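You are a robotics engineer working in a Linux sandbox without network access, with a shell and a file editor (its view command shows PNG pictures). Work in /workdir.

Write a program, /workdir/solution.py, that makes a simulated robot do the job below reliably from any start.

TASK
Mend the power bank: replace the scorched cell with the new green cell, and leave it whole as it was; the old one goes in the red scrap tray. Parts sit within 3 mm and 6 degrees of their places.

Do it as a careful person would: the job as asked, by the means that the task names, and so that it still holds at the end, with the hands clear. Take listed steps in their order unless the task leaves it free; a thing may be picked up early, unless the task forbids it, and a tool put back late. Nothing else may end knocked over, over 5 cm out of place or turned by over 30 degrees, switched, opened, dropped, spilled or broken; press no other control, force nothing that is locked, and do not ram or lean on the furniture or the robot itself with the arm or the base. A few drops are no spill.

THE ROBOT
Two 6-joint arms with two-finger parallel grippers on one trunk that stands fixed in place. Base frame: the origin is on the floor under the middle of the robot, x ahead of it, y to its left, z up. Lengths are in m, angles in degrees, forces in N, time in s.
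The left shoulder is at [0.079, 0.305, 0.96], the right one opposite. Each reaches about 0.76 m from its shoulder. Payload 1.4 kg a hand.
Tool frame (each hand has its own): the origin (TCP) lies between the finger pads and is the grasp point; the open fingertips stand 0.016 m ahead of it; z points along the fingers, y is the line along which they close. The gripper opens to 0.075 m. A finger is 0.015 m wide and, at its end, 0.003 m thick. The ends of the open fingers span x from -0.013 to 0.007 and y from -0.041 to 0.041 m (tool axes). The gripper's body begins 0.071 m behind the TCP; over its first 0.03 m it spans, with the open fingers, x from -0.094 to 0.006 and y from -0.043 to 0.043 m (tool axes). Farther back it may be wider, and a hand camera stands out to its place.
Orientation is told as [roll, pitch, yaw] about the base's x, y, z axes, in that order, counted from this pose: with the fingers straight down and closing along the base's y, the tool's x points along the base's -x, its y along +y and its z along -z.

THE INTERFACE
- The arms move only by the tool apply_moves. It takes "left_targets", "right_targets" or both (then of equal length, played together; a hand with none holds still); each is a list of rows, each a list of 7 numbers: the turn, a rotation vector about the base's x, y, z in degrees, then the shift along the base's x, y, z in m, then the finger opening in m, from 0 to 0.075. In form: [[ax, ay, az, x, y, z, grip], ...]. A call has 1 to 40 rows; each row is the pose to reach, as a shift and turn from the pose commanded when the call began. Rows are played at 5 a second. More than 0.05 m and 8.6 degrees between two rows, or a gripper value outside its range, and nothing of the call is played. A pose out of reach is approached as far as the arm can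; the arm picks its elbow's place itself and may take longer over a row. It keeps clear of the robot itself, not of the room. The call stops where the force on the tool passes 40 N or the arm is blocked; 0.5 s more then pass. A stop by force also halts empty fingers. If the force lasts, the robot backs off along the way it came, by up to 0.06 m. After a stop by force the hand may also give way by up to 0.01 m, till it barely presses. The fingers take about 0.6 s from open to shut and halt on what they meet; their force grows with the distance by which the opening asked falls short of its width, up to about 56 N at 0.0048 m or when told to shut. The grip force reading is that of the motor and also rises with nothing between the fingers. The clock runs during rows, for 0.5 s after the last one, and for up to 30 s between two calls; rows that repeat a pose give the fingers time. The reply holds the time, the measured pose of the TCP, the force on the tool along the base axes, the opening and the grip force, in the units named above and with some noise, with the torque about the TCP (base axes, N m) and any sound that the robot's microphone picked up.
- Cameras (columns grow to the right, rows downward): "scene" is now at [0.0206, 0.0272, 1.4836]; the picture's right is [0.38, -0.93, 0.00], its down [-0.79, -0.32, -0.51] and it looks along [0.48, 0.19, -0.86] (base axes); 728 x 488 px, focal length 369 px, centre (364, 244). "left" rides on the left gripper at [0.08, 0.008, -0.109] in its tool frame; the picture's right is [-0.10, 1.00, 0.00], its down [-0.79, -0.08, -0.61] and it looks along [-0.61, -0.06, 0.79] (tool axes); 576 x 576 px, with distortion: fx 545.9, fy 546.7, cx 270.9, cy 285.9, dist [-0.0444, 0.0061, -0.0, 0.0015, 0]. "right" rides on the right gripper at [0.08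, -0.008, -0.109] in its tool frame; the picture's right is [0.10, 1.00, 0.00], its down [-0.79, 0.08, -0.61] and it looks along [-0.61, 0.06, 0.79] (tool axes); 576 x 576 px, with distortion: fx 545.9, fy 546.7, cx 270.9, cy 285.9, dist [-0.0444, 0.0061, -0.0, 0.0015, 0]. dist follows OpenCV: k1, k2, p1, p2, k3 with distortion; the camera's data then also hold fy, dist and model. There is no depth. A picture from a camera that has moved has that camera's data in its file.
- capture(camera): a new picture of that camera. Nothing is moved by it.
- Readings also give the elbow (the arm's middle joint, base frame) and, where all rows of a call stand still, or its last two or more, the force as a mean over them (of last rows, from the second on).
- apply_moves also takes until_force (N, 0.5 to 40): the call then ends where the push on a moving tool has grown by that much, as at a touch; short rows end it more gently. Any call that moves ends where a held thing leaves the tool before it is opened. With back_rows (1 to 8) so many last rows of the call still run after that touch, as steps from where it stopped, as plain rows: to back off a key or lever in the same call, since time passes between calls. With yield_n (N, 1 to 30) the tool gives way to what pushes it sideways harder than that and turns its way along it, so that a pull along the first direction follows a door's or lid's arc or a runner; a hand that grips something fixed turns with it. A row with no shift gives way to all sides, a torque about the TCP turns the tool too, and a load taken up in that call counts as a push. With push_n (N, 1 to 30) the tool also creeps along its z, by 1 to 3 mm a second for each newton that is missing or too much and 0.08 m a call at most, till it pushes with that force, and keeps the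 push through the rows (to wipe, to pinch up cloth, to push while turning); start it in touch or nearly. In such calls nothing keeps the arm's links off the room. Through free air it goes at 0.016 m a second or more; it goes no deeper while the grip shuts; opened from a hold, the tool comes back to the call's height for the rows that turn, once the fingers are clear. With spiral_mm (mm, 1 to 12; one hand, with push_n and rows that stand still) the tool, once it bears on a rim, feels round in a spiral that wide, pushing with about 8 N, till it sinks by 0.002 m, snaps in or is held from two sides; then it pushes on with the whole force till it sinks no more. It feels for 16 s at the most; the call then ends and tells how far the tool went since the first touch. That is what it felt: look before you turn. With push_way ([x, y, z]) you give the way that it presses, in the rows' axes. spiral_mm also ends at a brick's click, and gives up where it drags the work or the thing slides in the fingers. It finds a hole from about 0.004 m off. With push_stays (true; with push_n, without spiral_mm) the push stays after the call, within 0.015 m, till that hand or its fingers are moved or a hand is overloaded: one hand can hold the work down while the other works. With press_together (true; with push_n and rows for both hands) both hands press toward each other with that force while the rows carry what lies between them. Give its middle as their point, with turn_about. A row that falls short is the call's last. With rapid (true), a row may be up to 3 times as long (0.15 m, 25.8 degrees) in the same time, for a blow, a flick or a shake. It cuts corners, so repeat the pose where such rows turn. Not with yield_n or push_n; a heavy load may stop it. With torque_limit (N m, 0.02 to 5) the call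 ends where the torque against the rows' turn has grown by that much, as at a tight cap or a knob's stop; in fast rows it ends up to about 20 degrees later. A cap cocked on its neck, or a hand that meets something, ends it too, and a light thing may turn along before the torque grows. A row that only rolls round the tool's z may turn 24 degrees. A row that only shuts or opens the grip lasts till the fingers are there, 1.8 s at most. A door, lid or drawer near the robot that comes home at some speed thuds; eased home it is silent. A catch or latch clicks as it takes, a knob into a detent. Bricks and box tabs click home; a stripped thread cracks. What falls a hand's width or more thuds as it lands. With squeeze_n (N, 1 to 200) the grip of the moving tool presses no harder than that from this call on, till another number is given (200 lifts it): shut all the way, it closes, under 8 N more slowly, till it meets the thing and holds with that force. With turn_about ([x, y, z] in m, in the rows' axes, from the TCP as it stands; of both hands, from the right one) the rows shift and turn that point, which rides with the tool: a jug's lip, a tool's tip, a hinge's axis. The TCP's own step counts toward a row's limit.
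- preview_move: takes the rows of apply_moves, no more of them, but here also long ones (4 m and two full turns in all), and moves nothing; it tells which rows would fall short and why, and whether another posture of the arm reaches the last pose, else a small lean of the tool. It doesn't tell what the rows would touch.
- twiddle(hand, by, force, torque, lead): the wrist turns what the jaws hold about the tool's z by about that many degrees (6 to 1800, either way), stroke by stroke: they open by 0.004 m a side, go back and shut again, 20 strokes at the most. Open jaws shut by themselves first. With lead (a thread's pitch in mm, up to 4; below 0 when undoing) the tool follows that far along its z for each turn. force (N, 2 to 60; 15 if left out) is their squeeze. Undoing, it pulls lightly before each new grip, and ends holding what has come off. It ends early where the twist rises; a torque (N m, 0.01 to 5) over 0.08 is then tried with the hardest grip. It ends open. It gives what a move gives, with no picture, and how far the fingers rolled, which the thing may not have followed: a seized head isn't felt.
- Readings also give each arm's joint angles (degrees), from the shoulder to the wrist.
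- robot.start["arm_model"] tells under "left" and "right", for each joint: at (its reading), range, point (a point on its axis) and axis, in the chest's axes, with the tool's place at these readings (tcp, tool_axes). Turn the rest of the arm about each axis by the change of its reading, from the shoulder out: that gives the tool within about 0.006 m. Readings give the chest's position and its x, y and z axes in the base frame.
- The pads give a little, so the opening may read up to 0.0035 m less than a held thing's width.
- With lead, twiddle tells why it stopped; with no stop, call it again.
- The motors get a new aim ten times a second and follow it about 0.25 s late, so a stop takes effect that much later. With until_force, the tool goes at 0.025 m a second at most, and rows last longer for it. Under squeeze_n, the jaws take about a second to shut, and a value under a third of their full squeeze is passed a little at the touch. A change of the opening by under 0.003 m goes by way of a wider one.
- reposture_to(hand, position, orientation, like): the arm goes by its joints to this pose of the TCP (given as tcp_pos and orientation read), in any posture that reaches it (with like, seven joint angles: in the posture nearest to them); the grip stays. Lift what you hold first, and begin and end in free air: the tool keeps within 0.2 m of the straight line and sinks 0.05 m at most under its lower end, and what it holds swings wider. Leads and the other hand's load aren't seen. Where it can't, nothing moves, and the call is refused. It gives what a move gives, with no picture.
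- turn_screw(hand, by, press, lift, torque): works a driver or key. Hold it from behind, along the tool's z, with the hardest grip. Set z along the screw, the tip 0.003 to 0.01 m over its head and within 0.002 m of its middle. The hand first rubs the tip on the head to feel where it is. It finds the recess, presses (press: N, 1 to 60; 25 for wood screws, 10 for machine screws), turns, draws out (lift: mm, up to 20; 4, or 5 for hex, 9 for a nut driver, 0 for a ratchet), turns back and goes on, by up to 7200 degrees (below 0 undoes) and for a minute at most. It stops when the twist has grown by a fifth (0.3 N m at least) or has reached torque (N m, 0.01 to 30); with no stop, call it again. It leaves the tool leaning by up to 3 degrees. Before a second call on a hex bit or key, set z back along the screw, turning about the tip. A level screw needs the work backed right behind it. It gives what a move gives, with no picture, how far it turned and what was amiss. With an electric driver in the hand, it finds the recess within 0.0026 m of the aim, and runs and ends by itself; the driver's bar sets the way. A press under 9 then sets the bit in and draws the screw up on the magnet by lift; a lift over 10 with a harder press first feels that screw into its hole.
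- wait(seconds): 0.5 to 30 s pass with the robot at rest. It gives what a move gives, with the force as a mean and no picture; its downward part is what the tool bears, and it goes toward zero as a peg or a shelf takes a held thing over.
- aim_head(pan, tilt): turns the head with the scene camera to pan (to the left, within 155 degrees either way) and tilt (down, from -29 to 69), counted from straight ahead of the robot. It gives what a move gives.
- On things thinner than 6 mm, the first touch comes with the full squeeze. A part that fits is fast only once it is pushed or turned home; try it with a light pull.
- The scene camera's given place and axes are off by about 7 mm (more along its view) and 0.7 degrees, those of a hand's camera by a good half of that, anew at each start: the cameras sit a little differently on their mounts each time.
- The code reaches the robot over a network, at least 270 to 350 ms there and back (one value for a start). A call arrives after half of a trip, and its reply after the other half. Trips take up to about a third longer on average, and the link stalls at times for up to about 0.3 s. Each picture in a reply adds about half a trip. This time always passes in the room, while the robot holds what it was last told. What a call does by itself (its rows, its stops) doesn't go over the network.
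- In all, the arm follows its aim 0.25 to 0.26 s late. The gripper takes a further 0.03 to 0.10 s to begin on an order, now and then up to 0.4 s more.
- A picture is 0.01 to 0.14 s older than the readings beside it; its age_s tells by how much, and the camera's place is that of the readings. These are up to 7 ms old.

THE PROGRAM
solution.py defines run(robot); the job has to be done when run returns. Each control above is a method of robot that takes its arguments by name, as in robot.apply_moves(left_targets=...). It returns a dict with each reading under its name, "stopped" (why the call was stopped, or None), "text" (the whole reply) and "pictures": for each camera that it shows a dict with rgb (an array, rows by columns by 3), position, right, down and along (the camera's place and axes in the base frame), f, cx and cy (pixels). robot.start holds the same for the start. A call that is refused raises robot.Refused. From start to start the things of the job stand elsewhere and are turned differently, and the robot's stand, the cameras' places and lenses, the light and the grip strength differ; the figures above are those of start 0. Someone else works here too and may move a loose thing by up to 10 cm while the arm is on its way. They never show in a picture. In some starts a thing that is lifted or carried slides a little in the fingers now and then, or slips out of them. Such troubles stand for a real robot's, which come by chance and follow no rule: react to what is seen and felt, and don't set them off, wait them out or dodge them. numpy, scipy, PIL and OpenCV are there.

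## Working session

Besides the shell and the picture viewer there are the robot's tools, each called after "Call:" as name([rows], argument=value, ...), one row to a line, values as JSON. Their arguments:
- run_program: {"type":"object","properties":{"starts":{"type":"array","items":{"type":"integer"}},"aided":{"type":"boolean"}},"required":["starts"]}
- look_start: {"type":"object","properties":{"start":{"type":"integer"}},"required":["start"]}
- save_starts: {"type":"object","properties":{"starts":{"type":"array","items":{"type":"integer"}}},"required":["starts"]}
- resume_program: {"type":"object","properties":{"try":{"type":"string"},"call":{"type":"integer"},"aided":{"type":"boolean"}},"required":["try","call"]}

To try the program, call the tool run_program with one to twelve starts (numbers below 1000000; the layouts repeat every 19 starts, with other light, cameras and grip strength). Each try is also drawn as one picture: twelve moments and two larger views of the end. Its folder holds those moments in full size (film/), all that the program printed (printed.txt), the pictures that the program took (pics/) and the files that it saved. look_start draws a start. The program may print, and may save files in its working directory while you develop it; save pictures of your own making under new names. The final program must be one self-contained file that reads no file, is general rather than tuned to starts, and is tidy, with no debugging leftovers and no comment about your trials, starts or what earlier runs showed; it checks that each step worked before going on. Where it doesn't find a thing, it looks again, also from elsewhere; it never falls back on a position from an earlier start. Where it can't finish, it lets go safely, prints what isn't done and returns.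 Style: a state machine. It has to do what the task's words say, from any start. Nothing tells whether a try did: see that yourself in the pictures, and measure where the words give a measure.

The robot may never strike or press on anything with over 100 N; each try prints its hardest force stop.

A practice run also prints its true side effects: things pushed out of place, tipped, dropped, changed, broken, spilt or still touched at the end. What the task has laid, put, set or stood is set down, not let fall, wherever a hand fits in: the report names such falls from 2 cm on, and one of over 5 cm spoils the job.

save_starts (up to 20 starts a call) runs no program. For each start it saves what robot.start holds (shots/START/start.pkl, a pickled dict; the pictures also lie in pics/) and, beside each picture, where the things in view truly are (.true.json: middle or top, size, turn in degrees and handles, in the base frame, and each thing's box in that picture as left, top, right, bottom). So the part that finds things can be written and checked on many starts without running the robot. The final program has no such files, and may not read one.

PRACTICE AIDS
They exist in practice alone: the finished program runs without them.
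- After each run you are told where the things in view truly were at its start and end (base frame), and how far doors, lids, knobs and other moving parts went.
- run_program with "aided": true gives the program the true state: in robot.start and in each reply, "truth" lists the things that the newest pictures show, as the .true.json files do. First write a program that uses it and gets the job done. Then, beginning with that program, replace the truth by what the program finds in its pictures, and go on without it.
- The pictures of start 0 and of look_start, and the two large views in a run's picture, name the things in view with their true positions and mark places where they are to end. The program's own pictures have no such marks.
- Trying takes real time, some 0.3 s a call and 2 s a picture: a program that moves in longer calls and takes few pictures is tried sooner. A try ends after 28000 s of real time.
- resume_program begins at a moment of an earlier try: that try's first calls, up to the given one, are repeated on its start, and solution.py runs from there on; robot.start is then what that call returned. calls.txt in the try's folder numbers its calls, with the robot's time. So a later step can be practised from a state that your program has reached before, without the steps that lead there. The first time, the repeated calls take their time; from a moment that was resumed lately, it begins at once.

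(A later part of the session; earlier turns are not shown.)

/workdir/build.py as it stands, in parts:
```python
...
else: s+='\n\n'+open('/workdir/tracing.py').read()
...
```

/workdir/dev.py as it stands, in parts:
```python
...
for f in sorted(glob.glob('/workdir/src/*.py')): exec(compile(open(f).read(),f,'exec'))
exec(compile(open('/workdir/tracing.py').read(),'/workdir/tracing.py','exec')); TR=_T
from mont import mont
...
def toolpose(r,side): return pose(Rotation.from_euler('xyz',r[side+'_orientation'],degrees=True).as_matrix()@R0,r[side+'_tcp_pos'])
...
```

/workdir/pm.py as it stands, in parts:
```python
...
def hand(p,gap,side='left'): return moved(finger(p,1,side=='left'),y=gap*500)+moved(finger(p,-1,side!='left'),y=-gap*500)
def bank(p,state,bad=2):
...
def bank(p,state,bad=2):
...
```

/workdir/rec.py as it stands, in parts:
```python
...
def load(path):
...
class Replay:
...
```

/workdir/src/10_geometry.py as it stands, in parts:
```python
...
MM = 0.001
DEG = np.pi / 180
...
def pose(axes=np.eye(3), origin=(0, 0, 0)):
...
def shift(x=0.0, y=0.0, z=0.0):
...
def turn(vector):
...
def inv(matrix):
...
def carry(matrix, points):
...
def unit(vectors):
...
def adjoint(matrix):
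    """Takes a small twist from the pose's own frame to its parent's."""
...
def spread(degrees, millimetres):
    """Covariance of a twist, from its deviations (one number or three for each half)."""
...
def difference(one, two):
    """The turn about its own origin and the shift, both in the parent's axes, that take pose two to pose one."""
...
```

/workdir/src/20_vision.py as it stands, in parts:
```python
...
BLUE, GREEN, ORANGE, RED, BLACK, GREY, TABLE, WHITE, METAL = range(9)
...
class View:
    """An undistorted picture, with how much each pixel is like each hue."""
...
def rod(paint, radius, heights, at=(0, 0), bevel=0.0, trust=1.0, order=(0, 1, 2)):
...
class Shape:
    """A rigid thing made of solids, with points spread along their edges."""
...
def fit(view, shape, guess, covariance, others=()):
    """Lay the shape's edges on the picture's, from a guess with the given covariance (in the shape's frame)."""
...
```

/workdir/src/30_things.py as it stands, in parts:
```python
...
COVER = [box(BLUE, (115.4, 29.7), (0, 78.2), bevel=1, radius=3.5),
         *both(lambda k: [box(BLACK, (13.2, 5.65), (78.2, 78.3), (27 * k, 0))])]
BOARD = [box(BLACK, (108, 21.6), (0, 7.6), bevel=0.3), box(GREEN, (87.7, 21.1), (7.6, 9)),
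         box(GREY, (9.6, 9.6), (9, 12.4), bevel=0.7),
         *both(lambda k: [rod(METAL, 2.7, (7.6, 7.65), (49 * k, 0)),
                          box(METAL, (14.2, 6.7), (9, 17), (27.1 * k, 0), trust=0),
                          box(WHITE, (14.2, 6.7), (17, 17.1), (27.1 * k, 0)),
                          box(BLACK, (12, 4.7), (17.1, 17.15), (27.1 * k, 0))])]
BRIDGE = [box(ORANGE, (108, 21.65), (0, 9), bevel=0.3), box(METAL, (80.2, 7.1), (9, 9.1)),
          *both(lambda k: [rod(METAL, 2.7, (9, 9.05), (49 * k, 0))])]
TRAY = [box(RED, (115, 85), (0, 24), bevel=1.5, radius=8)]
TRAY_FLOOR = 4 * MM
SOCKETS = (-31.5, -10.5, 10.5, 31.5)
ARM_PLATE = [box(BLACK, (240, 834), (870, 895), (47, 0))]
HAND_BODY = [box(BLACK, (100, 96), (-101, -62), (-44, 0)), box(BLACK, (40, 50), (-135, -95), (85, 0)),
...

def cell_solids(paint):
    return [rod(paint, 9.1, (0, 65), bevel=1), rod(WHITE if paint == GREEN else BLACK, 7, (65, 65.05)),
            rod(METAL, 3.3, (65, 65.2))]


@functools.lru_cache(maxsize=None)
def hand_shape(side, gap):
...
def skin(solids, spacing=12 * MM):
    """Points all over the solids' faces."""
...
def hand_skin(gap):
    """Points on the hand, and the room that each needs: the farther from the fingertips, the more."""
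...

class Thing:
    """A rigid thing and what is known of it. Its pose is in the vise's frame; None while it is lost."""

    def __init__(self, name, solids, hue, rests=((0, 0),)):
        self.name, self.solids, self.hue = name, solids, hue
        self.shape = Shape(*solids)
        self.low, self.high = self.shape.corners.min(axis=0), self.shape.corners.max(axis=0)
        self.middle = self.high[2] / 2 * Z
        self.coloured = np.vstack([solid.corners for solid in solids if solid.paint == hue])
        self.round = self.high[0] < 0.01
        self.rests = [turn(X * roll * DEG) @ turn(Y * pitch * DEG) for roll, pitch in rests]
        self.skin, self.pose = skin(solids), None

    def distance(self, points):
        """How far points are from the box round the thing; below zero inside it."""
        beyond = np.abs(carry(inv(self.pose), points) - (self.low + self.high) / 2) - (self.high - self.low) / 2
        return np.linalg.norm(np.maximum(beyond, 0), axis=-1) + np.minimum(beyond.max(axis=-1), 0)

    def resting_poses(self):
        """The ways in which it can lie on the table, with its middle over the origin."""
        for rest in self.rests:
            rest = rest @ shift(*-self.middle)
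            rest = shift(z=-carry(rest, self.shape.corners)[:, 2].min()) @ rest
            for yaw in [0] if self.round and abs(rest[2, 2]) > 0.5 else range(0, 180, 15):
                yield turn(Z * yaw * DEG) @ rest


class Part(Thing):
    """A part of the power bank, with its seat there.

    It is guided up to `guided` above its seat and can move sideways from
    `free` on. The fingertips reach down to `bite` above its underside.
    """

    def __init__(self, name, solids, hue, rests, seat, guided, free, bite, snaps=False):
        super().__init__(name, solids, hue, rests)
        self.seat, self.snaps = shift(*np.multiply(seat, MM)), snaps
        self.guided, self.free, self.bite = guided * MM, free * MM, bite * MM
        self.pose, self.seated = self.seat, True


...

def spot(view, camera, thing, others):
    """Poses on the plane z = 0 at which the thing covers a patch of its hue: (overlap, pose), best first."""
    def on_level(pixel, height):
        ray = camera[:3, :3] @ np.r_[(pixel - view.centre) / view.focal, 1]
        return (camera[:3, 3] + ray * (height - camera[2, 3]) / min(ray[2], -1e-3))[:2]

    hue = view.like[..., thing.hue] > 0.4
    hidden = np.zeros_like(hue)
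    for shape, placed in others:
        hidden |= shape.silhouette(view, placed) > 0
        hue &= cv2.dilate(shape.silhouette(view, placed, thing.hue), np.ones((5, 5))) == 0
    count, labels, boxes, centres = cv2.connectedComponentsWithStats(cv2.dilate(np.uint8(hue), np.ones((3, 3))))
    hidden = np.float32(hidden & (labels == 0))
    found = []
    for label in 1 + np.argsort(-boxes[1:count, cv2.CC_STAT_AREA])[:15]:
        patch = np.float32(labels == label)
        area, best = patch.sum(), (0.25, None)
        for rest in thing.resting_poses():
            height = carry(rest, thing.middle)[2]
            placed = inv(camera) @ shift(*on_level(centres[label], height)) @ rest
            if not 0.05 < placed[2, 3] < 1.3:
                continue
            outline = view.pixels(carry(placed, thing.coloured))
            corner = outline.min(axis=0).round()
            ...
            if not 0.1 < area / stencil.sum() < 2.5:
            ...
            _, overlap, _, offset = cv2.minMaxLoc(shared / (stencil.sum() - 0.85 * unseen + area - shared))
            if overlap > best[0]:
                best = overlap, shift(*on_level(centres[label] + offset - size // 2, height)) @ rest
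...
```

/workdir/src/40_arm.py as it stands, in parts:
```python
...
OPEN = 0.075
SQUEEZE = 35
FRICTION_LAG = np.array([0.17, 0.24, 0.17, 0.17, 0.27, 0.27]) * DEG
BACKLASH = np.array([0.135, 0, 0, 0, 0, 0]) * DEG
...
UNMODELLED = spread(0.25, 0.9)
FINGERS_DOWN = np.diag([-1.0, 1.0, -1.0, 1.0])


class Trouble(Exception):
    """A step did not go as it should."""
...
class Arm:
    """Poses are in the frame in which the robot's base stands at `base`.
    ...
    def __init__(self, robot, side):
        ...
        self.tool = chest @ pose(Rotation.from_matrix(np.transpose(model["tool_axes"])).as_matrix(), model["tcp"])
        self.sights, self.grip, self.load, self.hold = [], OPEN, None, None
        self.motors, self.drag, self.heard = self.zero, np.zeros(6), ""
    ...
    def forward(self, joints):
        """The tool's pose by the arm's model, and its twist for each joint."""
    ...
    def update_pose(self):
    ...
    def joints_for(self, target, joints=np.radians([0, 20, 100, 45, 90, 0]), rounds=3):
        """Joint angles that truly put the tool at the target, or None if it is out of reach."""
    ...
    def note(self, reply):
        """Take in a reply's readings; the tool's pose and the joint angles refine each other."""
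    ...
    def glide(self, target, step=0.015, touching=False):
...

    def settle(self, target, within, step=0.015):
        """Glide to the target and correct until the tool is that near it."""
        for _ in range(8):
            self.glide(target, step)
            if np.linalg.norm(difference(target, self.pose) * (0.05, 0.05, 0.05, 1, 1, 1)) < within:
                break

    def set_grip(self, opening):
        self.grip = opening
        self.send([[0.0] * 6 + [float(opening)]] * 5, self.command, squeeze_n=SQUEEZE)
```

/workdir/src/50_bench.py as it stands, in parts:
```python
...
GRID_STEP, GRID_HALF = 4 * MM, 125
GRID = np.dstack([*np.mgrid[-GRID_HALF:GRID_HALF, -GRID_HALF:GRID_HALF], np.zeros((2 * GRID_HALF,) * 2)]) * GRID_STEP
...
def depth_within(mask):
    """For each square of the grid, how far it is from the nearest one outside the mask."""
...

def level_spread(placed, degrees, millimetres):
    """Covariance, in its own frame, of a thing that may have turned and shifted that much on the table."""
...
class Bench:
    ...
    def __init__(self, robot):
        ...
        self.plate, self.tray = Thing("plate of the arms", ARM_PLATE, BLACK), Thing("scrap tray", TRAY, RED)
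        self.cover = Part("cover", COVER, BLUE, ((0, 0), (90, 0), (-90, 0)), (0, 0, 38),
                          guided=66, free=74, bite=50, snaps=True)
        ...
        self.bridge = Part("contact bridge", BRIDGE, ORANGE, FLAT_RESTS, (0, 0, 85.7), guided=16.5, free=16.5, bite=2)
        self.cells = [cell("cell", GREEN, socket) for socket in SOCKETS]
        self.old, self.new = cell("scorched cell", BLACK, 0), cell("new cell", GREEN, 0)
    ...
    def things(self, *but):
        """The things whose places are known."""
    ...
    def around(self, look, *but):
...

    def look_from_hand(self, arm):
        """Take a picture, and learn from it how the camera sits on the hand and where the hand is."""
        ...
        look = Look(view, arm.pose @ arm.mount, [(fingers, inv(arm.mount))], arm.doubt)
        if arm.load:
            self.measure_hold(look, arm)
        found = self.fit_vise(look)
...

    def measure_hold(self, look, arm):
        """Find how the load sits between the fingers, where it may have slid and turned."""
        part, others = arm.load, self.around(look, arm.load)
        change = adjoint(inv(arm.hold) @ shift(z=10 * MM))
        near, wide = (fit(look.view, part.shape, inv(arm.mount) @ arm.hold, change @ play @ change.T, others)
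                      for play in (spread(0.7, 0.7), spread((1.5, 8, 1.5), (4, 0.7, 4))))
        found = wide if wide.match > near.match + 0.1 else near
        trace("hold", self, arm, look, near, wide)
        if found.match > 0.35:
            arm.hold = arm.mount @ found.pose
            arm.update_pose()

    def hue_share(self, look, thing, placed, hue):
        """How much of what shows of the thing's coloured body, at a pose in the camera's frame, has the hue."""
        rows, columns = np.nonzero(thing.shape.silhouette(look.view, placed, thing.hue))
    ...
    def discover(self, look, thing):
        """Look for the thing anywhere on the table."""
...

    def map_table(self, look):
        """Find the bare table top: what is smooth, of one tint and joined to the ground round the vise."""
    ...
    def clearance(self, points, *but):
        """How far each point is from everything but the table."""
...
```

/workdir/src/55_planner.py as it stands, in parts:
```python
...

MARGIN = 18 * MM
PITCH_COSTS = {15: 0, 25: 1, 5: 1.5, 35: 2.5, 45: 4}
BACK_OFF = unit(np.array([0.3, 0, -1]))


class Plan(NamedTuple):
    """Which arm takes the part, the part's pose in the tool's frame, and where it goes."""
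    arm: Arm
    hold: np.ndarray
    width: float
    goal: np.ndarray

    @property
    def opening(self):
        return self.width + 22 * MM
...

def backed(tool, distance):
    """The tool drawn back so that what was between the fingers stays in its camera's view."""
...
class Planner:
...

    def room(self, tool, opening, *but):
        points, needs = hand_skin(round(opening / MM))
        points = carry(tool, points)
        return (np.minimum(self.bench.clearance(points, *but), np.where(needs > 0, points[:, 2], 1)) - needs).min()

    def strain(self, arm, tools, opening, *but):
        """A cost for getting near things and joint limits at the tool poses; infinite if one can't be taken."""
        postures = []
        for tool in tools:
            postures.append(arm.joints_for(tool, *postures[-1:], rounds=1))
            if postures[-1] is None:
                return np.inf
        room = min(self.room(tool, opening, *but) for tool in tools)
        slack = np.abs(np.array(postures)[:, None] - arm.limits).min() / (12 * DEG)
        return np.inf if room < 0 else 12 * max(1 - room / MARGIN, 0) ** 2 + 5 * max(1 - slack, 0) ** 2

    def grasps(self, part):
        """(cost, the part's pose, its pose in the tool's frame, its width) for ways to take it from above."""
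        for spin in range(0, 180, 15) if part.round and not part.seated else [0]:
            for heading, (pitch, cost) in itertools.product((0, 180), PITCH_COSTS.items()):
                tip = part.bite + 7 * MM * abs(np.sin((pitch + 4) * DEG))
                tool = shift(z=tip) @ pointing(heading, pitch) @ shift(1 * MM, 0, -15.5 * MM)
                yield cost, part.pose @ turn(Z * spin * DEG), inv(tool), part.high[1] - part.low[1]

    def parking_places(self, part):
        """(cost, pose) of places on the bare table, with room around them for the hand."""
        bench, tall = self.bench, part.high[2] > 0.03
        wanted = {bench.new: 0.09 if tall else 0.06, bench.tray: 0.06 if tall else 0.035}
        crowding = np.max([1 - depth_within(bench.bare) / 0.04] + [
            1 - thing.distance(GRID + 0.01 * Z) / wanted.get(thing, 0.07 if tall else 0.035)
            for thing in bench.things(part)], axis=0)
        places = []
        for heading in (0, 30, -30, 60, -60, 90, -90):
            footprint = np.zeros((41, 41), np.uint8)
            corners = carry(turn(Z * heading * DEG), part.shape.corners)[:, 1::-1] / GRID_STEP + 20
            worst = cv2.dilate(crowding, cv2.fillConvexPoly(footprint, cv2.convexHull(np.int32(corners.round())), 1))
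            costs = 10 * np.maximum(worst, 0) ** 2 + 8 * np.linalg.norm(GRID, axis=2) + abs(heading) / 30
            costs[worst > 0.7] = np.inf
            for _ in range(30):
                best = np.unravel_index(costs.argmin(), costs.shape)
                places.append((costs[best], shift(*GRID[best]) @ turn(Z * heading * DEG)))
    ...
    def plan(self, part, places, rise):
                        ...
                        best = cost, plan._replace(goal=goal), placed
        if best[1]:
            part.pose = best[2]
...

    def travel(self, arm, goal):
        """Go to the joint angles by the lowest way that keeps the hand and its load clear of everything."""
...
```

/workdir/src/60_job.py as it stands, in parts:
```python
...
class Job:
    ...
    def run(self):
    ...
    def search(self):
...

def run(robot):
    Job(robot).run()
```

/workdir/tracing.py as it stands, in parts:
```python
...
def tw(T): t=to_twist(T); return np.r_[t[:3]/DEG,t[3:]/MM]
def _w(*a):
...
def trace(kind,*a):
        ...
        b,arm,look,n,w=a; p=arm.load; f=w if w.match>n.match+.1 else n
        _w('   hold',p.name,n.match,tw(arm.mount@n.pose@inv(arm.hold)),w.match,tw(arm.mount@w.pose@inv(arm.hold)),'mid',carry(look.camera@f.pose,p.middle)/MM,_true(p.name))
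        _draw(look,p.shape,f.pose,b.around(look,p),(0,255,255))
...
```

```bash
cd /workdir && cp -r src old/src_010 && python - <<'EOF'
import re
def sub(f,a,b,n=1):
    s=open(f).read(); assert s.count(a)>=1,(f,a); open(f,'w').write(s.replace(a,b) if n==0 else s.replace(a,b,n))
def between(f,a,b,new):
    s=open(f).read(); i=s.index(a); j=s.index(b,i) if b else len(s); open(f,'w').write(s[:i]+new+s[j:])
open('ed.py','w').write('''
def sub(f,a,b,n=1):
    f='/workdir/src/'+F[f]; s=open(f).read(); assert s.count(a)>=1,(f,a); open(f,'w').write(s.replace(a,b) if n==0 else s.replace(a,b,n))
def between(f,a,b,new):
    f='/workdir/src/'+F[f]; s=open(f).read(); i=s.index(a); j=s.index(b,i+1) if b else len(s); open(f,'w').write(s[:i]+new+s[j:])
F=dict(geo='10_geometry.py',vis='20_vision.py',things='30_things.py',arm='40_arm.py',bench='50_bench.py',plan='55_planner.py',job='60_job.py')
''')
EOF
python - <<'EOF'
from ed import *
between('things','def cell_solids','@functools','''def cell_solids(paint):
    return [rod(paint, 8.93, (0, 65), bevel=1.7), rod(WHITE if paint == GREEN else BLACK, 7, (65, 65.05)),
            rod(METAL, 3.6, (65, 65.2))]


''')
between('things','class Thing:','def spot(','''class Thing:
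    """A rigid thing and what is known of it. Its pose is in the vise's frame; None while it is lost."""

    def __init__(self, name, solids, hue, rests=(UPRIGHT,)):
        self.name, self.solids, self.hue, self.rests = name, solids, hue, rests
        self.shape = Shape(*solids)
        self.low, self.high = self.shape.corners.min(axis=0), self.shape.corners.max(axis=0)
        self.middle = self.high[2] / 2 * Z
        self.coloured = np.vstack([solid.corners for solid in solids if solid.paint == hue])
        self.round = self.high[0] < 0.01
        self.skin, self.pose, self.last_pose = skin(solids), None, np.eye(4)

    def lose(self):
        self.last_pose, self.pose = self.pose, None

    def distance(self, points):
        """How far points are from the box round the thing; below zero inside it."""
        beyond = np.abs(carry(inv(self.pose), points) - (self.low + self.high) / 2) - (self.high - self.low) / 2
        return np.linalg.norm(np.maximum(beyond, 0), axis=-1) + np.minimum(beyond.max(axis=-1), 0)

    def grounded(self, turned):
        """The pose in which it rests on the table turned like that, with its middle over the origin."""
        placed = turned @ shift(*-self.middle)
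        return shift(z=-carry(placed, self.shape.corners)[:, 2].min()) @ placed

    def resting_poses(self):
        for rest in self.rests:
            for yaw in [0] if self.round and rest is UPRIGHT else range(0, 180, 15):
                yield self.grounded(turn(Z * yaw * DEG) @ rest)


class Grasp(NamedTuple):
    """A part's pose in the tool's frame, its width there, and whether it can be put in its seat like that."""
    hold: np.ndarray
    width: float
    cost: float
    seats: bool

    @property
    def opening(self):
        return self.width + 22 * MM


def pointing(heading, pitch):
    """The tool's turn with the camera behind and the fingers leaning forward from straight down."""
    return turn(Z * heading * DEG) @ turn(-Y * pitch * DEG) @ FINGERS_DOWN


def pinches(tip, width, pitches, best, side=UPRIGHT, cost=0.0):
    """Grasps that come against the z of `side` and close along its y, with the fingers' ends at `tip`."""
    return [Grasp(inv(shift(*np.multiply(tip, MM)) @ side @ shift(z=7 * MM * abs(np.sin((pitch + 4) * DEG)))
                      @ pointing(heading, pitch) @ shift(1 * MM, 0, -15.5 * MM)),
                  width * MM, cost + abs(pitch - best) / 8, side is UPRIGHT)
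            for heading in (0, 180) for pitch in range(pitches[0], pitches[1] + 1, 10)]


class Part(Thing):
    """A part of the power bank. It is guided up to `guided` above its seat and can move sideways from `free` on."""

    def __init__(self, name, solids, hue, rests, grasps, seat, guided, free, snaps=False):
        super().__init__(name, solids, hue, rests)
        self.grasps, self.seat, self.snaps = grasps, shift(*np.multiply(seat, MM)), snaps
        self.guided, self.free = guided * MM, free * MM
        self.pose, self.seated = self.seat, True

    def twins(self, placed):
        """The poses that can't be told from this one and offer other grasps."""
        if not self.round or self.rise(placed):
            return [placed]
        return [placed @ turn(Z * spin * DEG) for spin in (range(0, 180, 15) if placed[2, 2] > 0.7 else (0,))]

    def rise(self, placed):
        """How far it has to be lifted from this pose to get free of the bank."""
        offset = placed[:3, 3] - self.seat[:3, 3]
        return max(self.free - offset[2], 0) if np.linalg.norm(offset[:2]) < 0.012 else 0


def cover():
    grasps = pinches((0, 0, 50), 29.7, (-25, 45), 15)
    return Part("cover", COVER, BLUE, (UPRIGHT, ON_SIDE, ON_END), grasps, (0, 0, 38), guided=66, free=74, snaps=True)


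def strip(name, solids, hue, level, snaps):
    """A flat part that slides down the two posts."""
    grasps = [grasp for x in (0, -22, 22) for grasp in pinches((x, 0, 3), 21.4, (-25, 45), 5, cost=abs(x) / 5)]
    return Part(name, solids, hue, (UPRIGHT, ON_SIDE), grasps, (0, 0, level), 102.2 - level, 102.2 - level, snaps)


def cell(name, paint, socket):
    grasps = pinches((0, 0, 47), 17.5, (5, 45), 15)
    return Part(name, cell_solids(paint), paint, (UPRIGHT, ON_END), grasps, (socket, 0, 20.6), guided=24.6, free=80)


''')
sub('things','TRAY_FLOOR = 4 * MM','TRAY_FLOOR = 4 * MM\nUPRIGHT, ON_SIDE, ON_END = np.eye(4), turn(X * 90 * DEG), turn(Y * 90 * DEG)\nFINGERS_DOWN = np.diag([-1.0, 1.0, -1.0, 1.0])')
sub('things','''            if overlap > best[0]:''','''            overlap *= 1 if rest[2, 2] > 0.5 else 0.8
            if overlap > best[0]:''')
sub('things','(0.25, None)','(0.2, None)')
sub('arm','FINGERS_DOWN = np.diag([-1.0, 1.0, -1.0, 1.0])\n','')
sub('arm','[0.17, 0.24, 0.17, 0.17, 0.27, 0.27]','[0.11, 0.28, 0.14, 0.14, 0.2, 0.19]')
sub('arm','self.sights, self.grip, self.load, self.hold = [], OPEN, None, None','self.sights, self.grip = [], OPEN\n        self.load = self.hold = self.first_hold = None')
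between('arm','    def settle(','    def set_grip','''    def settle(self, target, within, step=0.015):
        """Glide to the target and correct until the tool is about that near it."""
        for count in range(6):
            self.glide(target, step)
            miss = np.linalg.norm(difference(target, self.pose) * (0.05, 0.05, 0.05, 1, 1, 1))
            if miss < within + count * 0.1 * MM:
                return
            if miss > 4 * MM and count >= 2:
                raise Trouble(f"something holds the {self.side} arm back")

''')
between('bench','        self.cover = Part(','        self.cells =','''        self.cover = cover()
        self.board = strip("charging board", BOARD, GREEN, 94.7, snaps=True)
        self.bridge = strip("contact bridge", BRIDGE, ORANGE, 85.7, snaps=False)
''')
sub('bench','def level_spread(','''def cheapest(costs, count, apart):
    """(cost, point) of the cheapest squares of the grid that are that far apart."""
    costs, found = costs.copy(), []
    while len(found) < count and costs.min() < np.inf:
        best = np.unravel_index(costs.argmin(), costs.shape)
        found.append((costs[best], GRID[best]))
        costs[np.linalg.norm(GRID - GRID[best], axis=2) < apart] = np.inf
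    return found


def level_spread(''')
between('bench','    def measure_hold(','    def hue_share','''    def measure_hold(self, look, arm):
        """Find how the load sits between the fingers, where it may have slid and turned."""
        part, others = arm.load, self.around(look, arm.load)
        change = adjoint(inv(arm.first_hold) @ shift(z=10 * MM))
        near, wide = (fit(look.view, part.shape, inv(arm.mount) @ arm.first_hold, change @ play @ change.T, others)
                      for play in (spread(0.8, 0.7), spread((1.5, 8, 1.5), (4, 0.7, 4))))
        trace("hold", self, arm, look, near, wide)
        if wide.match > max(near.match + 0.1, 0.4):
            arm.hold = arm.first_hold = arm.mount @ wide.pose
        elif near.match > 0.35:
            arm.hold = arm.mount @ near.pose
        arm.update_pose()

''')
sub('bench','''    def look_from_hand(self, arm):''','''    def look_from_hand(self, arm, load_shows=True):''')
sub('bench','''        if arm.load:
            self.measure_hold''','''        if arm.load and load_shows:
            self.measure_hold''')
sub('bench','''    def map_table(''','''    def notice_moves(self, look):
        """Follow loose things that are no longer seen where they were, but somewhere else."""
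        for thing in self.things(self.vise, self.rack, self.plate, *(arm.load for arm in self.arms)):
            before = thing.pose
            if before[2, 3] < 0.015 and thing.hue != BLACK:
                self.discover(look, thing)
                if not 0.012 < np.linalg.norm((thing.pose - before)[:3, 3]) < 0.13:
                    thing.pose = before
                trace("note", "moved", thing.name, (thing.pose - before)[:3, 3] / MM)

    def lookouts(self, thing):
        """Points to look at for a lost thing: first those near its last place and hidden from the head."""
        costs = np.linalg.norm((GRID - thing.last_pose[:3, 3])[..., :2], axis=2) + 0.15 * self.bare
        costs[(self.clearance(GRID + 0.02 * Z) < 0.015) | (depth_within(~self.bare) > 0.08)] = np.inf
        return [point + 0.02 * Z for _, point in cheapest(costs, 14, 0.09)]

    def map_table(''')
between('plan','MARGIN =','def backed','''MARGIN = 18 * MM
BACK_OFF = unit(np.array([0.3, 0, -1]))


class Plan(NamedTuple):
    """Which arm takes the part with which grasp, from which pose and to which."""
    cost: float
    arm: Arm
    grasp: Grasp
    source: np.ndarray
    goal: np.ndarray = None


''')
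between('plan','    def room(','    def travel(','''    def room(self, tool, opening, *but):
        points, needs = hand_skin(round(opening / MM))
        points = carry(tool, points)
        table = np.where((needs > 0) | (points[:, 2] < -3 * MM), points[:, 2], 1)
        return (np.minimum(self.bench.clearance(points, *but), table) - needs).min()

    def strain(self, arm, tools, opening, *but):
        """A cost for getting near things and joint limits at the tool poses; infinite if one can't be taken."""
        postures, room = [], 1
        for tool in tools:
            room = min(room, self.room(tool, opening, *but)) if tool[2, 2] < 0.1 else -1
            postures.append(arm.joints_for(tool, *postures[-1:], rounds=1) if room > 0 else None)
            if postures[-1] is None:
                return np.inf
        slack = np.abs(np.array(postures)[:, None] - arm.limits).min() / (12 * DEG)
        return 12 * max(1 - room / MARGIN, 0) ** 2 + 5 * max(1 - slack, 0) ** 2

    def effort(self, arm, part, grasp, placed):
        """The strain of taking the part up from that pose, or of putting it down there."""
        tool = placed @ inv(grasp.hold)
        return self.strain(arm, [tool, shift(z=part.rise(placed) + 0.025) @ tool, backed(tool, 0.05)], grasp.opening, part)

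    def parking_places(self, part, turns, count):
        """(cost, pose) of places on the bare table for each of the turns, with room around them for the hand."""
        bench, tall = self.bench, part.high[2] > 0.03
        wanted = {bench.new: 0.09 if tall else 0.06, bench.tray: 0.06 if tall else 0.035}
        crowding = np.max([1 - depth_within(bench.bare) / 0.04] + [
            1 - thing.distance(GRID + 0.01 * Z) / wanted.get(thing, 0.07 if tall else 0.035)
            for thing in bench.things(part)], axis=0)
        places = []
        for rest in map(part.grounded, turns):
            footprint = np.zeros((41, 41), np.uint8)
            corners = carry(rest, part.shape.corners)[:, 1::-1] / GRID_STEP + 20
            worst = cv2.dilate(crowding, cv2.fillConvexPoly(footprint, cv2.convexHull(np.int32(corners.round())), 1))
            costs = np.where(worst > 0.7, np.inf, 10 * np.maximum(worst, 0) ** 2 + 8 * np.linalg.norm(GRID, axis=2))
            places += [(cost, shift(*point) @ rest) for cost, point in cheapest(costs, count, 0.12 / np.sqrt(count))]
        return places

    def tray_places(self):
        tray = self.bench.tray.pose
        return [(40 * abs(x) + 80 * abs(y), tray @ shift(x, y, TRAY_FLOOR) @ turn(Z * heading * DEG))
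                for x in (0, -0.025, 0.025) for y in (0, -0.018, 0.018) for heading in range(0, 360, 20)]

    def picks(self, part):
        """The ways to take the part up from where it is."""
        return [Plan(grasp.cost + 3 * (not arm.sights) + self.effort(arm, part, grasp, placed), arm, grasp, placed)
                for arm, grasp, placed in itertools.product(self.bench.arms, part.grasps, part.twins(part.pose))]

    def plan(self, part, picks, places):
        """The cheapest way from one of the picks to one of the (cost, pose) places, or None."""
        best, least = None, np.inf
        for pick in sorted(picks, key=lambda pick: pick.cost):
            for place_cost, goal in sorted(places, key=lambda place: place[0]):
                if pick.cost + place_cost >= least:
                    break
                cost = pick.cost + place_cost + 0.7 * np.linalg.norm(difference(goal, pick.source)[:3])
                if cost < least and (pick.grasp.seats or not part.rise(goal)):
                    cost += self.effort(pick.arm, part, pick.grasp, goal)
                    if cost < least:
                        best, least = pick._replace(cost=cost, goal=goal), cost
        trace("plan", part, best)
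        return best

    def vantage(self, arm, point, distance, heading):
        """(cost, tool pose) from which the open hand's camera sees the point, about along the heading."""
        best = np.inf, None
        for swing, pitch in itertools.product(sorted(range(-160, 181, 20), key=abs), (15, 25, 5, 35, -10, 45, -25)):
            cost = abs(swing) / 15 + abs(pitch - 15) / 8
            if cost < best[0]:
                tool = backed(shift(*point) @ pointing(heading + swing, pitch), distance)
                sight = self.bench.clearance(np.linspace(point, (tool @ arm.mount)[:3, 3], 30))
                cost += 15 * np.any(sight[np.argmax(sight > 5 * MM):] < 0) + self.strain(arm, [tool], OPEN)
                best = min(best, (cost, tool), key=lambda entry: entry[0])
        return best

''')
EOF
python - <<'EOF'
import re
s=open('/workdir/tracing.py').read()
i=s.index("        if best[1]:"); j=s.index("def run(robot)")
s=s[:i]+'''        if best: _w('   plan',p.name,best.cost,best.arm.side,'tool z',(best.source@inv(best.grasp.hold))[:3,2],'at',inv(best.grasp.hold)[:3,3]/MM,'goal',tw(best.goal))
        else: _w('   plan',p.name,'NONE')
'''+s[j:]
s=s.replace("inv(arm.hold)),w.match,tw(arm.mount@w.pose@inv(arm.hold))","inv(arm.first_hold)),w.match,tw(arm.mount@w.pose@inv(arm.first_hold))")
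open('/workdir/tracing.py','w').write(s)
EOF
```

```text
(no output)
```

```bash
cd /workdir && python - <<'EOF'
import glob,re,numpy as np
np.set_printoptions(precision=1,suppress=True,linewidth=200)
R={}
for f in sorted(glob.glob('runs/0[01][09]_*/log.txt')):
    L=open(f).read().splitlines()
    for i,l in enumerate(L):
        if '== grasp' in l:
            g=lambda s:np.array(re.search(r'\[(.*?)\]',s).group(1).split(),float)
            R.setdefault(l.split()[3],[]).append(np.r_[g(L[i+1])-g(L[i-1])])
for k,v in R.items(): print(k); print(np.array(v).T)
EOF
```

```text
cover
[[ 0.7  0.4 -0.3 -0.7  0.  -1.   0.7  0.   0.3  0.  -1.  -0.6  0.4 -0.8  0.   0.3 -0.3 -0.5 -0.5]
 [-0.4  0.  -0.2  0.8  0.3 -0.3  0.4  0.   0.   0.  -0.1  0.2  0.3  0.1  0.1  1.  -0.2 -0.5 -0.6]
 [ 0.4  0.   3.8  2.8  0.3 -0.2 -1.2 -0.1  0.  -1.4  0.9  0.5 -0.1 -0.3 -0.2 -0.3  0.2  0.2 -0.4]]
charging
[[ 0.2  0.1  0.   0.4  1.   0.4 -0.3 -0.2 -0.7  0.  -0.4  0.   0.4  0.4  0.3  1.5 -0.5  0.4]
 [ 0.1 -0.6 -0.3 -1.4 -0.7  0.   0.1  0.3  0.4  0.  -0.5 -0.2 -0.7  0.2 -1.1  0.3 -0.2  0.2]
 [ 0.2 -0.6 -1.  -0.5  0.  -0.4  1.  -1.7  0.4  0.1 -2.   2.7 -1.   1.2 -0.4  0.3 -0.5 -0.5]]
contact
[[ 0.1  0.7 -0.7  0.2 -0.1  0.3  0.8 -1.1 -0.4  0.2  0.4  1.7 -1.5 -0.8  1.2 -0.4  0.   1.5  1.   1.7 -1.4 -0.3]
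 [ 0.3  0.2  0.1 -0.5 -0.1  0.2  0.2 -0.3 -0.1 -0.3 -0.1  1.4  0.8  0.   0.5 -0.2 -0.7 -0.8  1.8  0.5  0.   0. ]
 [ 0.  -0.5  0.1 -0.1  0.2 -1.3  1.4 -0.5  2.6  0.  -0.6  0.   1.3  0.   0.   2.4 -0.2 -2.8  2.1 -0.1 -0.6 -0.3]]
scorched
[[ 0.9  0.4  1.4 -0.2  0.8 -0.2  0.6 -0.1  0.4  0.7  0.2]
 [ 0.   0.3  1.2  0.   0.1  0.2  0.4  0.1 -0.8 -0.3  0.5]
 [ 0.1  1.5 -0.4  0.   0.   0.   0.6  2.9 -1.3  1.3 -0.4]]
new
[[ 1.  -0.7  0.3  1.4 -0.7 -0.1  0.3 -0.1]
 [-0.1  0.2  0.5 -1.6 -0.1  0.5  0.4 -0.5]
 [ 0.2 -1.6  0.  -2.1  0.   0.1  0.  -0.7]]
```

```bash
cd /workdir && cat servo.py | head -30; python - <<'EOF'
import pickle,numpy as np
np.set_printoptions(precision=2,suppress=True,linewidth=200)
D=pickle.load(open('servo.pkl','rb')); R=[]
for S in D:
    for i,s in enumerate(S):
        if s['state']=='grasp':
            p=S[i-1]; e=np.degrees(p['qs'][-1]-p['q']); hist=np.degrees([x['qs'][-1]-x['q'] for x in S[i-4:i]])
            last=np.degrees(p['q']-S[i-2]['q'])
            R.append((np.degrees(s['q']-p['q']),e-hist.mean(0),last))
R=np.array(R)
for j in range(6):
    m,e,l=R[:,:,j].T
    print(j,'std',m.std().round(2),'frac>0.1',(abs(m)>.1).mean().round(2),'corr e',np.corrcoef(m,e)[0,1].round(2),np.polyfit(e,m,1),'corr lastdir',np.corrcoef(m,np.clip(l/.14,-1,1))[0,1].round(2))
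EOF
```

```text
from dev import *
from rec import *
def seq(path,side):
    r=Replay(path+'/rec.pkl'); a=Arm(r,side); C=a.forward(a.motors)[0]; out=[]; qc=a.motors
    mount=inv(C)@View(r.start['pictures'][side]).pose
    for n,(name,kw,d) in enumerate(r.log):
        if name=='apply_moves' and side+'_targets' in kw and 'refused' not in d:
            rows=np.array(kw[side+'_targets']); qs=[]
            for row in rows: T=nudged(C,np.r_[row[:3]*DEG,row[3:6]]); qc=a.solve(T,qc,False); qs.append(qc)
            C=T; a.note(d)
            out.append(dict(n=n,qs=np.array(qs),q=a.motors,F=np.r_[d[side+'_ft_torque'],d[side+'_ft_force']],J=a.forward(a.motors)[1],gap=a.gap))
            if d['stopped']: break
        elif name=='capture' and kw['camera']==side:
            p=d['pictures'][side]; P=pose(Rotation.from_matrix(np.column_stack([p['right'],p['down'],p['along']])).as_matrix(),p['position'])
            out[-1]['q2']=a.solve(P@inv(mount),a.motors,False)
    return out
if __name__=='__main__':
    S=seq('runs/009_start0','left')
    for p,s in zip(S,S[1:]):
        if 175<=s['n']<=210 or 245<=s['n']<=254: print(s['n'],len(s['qs']),'dcmd',(s['qs'][-1]-p['qs'][-1])/DEG,'dq',(s['q']-p['q'])/DEG,'e',(s['qs'][-1]-s['q'])/DEG,'creep '+str((s['q2']-s['q'])/DEG) if 'q2' in s else '')
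0 std 0.09 frac>0.1 0.25 corr e 0.58 [ 0.43 -0.  ] corr lastdir 0.21
1 std 0.15 frac>0.1 0.49 corr e 0.56 [0.4  0.02] corr lastdir 0.65
2 std 0.29 frac>0.1 0.62 corr e 0.66 [ 0.72 -0.02] corr lastdir 0.22
3 std 0.3 frac>0.1 0.61 corr e 0.67 [0.82 0.02] corr lastdir 0.16
4 std 0.15 frac>0.1 0.34 corr e 0.48 [0.47 0.01] corr lastdir 0.13
5 std 0.14 frac>0.1 0.38 corr e 0.61 [0.55 0.03] corr lastdir 0.37
```

```bash
cd /workdir && python - <<'EOF'
import glob,re,numpy as np
v=np.array([m.split() for f in glob.glob('runs/010_*/log.txt') for m in re.findall(r'creep \[(.*?)\]',open(f).read())],float)
print(len(v),np.percentile(np.linalg.norm(v,axis=1),[50,75,90,97,100]))
from rec import *
L=load('runs/010_start16/rec.pkl'); print(L[6][2].keys()); print(L[6][2]['text'][:300])
EOF
```

```text
452 [1.05285311 1.26071377 1.40097287 1.59583229 2.79746314]
dict_keys(['stopped', 'text', 'taken', 'truth', 'pictures'])
taken
```

```bash
cd /workdir && python - <<'EOF'
import glob,re,numpy as np
V=[]
for f in glob.glob('runs/010_*/log.txt'):
    v=np.array([m.split() for m in re.findall(r'creep \[(.*?)\]',open(f).read())],float); m=np.median(v,0); print(m,end=' '); V+=list(v-m)
print(np.percentile(np.linalg.norm(V,axis=1),[50,75,90,97,100]))
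EOF
```

```text
[ 0.645  1.06  -0.145] [-0.665 -0.17  -0.19 ] [-0.26 -0.21 -0.1 ] [0.885 0.625 0.18 ] [ 0.79  -0.175 -0.49 ] [0.01 0.56 0.35] [ 0.8  -0.65 -0.28] [1.12 0.71 0.36] [-1.1   0.31 -0.01] [ 0.78 -0.24 -0.26] [ 0.085 -0.085  0.055] [ 0.47  0.83 -0.61] [0.26641133 0.41805931 0.61816709 1.10393605 2.75074535]
```

```bash
cd /workdir && python - <<'EOF'
from dev import *; from rec import *
r=Replay('runs/010_start1/rec.pkl'); L=r.log; last=L[0][2]; k=0; a=Arm(r,'right')
for name,kw,d in L:
    if 'right_tcp_pos' in d: last=d; a.note(d)
    if 'right' in d.get('pictures',{}) and k<9:
        k+=1; p=d['pictures']['right']; print(tw(inv(toolpose(last,'right'))@View(p).pose),tw(inv(toolpose(last,'right'))@a.forward(a.motors)[0]),p['position'],p['along'])
EOF
```

```text
[ -30.63  -27.63   81.16   80.11   -9.03 -109.4 ] [-0.07 -0.01 -0.01  0.01 -0.04  0.03] [ 0.22 -0.15  1.11] [ 0.6   0.06 -0.79]
[ -30.64  -27.75   81.1    80.89   -8.13 -109.93] [ 0.02  0.02 -0.    0.01 -0.    0.01] [ 0.5  -0.22  0.98] [-0.06  0.89 -0.45]
[ -30.64  -27.7    81.14   80.8    -7.7  -110.16] [-0.04  0.02  0.   -0.02  0.   -0.02] [ 0.52 -0.2   0.96] [-0.22  0.86 -0.47]
[ -30.65  -27.67   81.14   80.73   -8.35 -109.93] [ 0.    0.02 -0.02  0.   -0.02  0.01] [ 0.41 -0.16  0.98] [ 0.34  0.7  -0.62]
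[ -30.6   -27.77   81.14   80.76   -7.99 -110.07] [ 0.02 -0.01  0.02  0.   -0.   -0.02] [ 0.49 -0.2   0.95] [-0.06  0.88 -0.47]
[ -30.72  -27.74   81.12   80.95   -7.89 -109.93] [ 0.03 -0.05 -0.    0.02  0.03  0.01] [ 0.49 -0.17  0.91] [-0.07  0.88 -0.48]
[ -30.68  -27.77   81.07   80.29   -7.57 -109.84] [ 0.05 -0.01  0.02  0.02  0.04  0.01] [ 0.49 -0.16  1.  ] [-0.07  0.88 -0.47]
[ -30.61  -27.74   81.16   80.91   -8.   -110.24] [ 0.01  0.04 -0.02  0.    0.02 -0.03] [ 0.36 -0.04  0.89] [-0.06  0.88 -0.48]
[ -30.62  -27.69   81.22   81.69   -8.89 -109.92] [-0.04  0.03 -0.03  0.01 -0.01 -0.03] [ 0.36 -0.07  0.91] [-0.06  0.89 -0.46]
```

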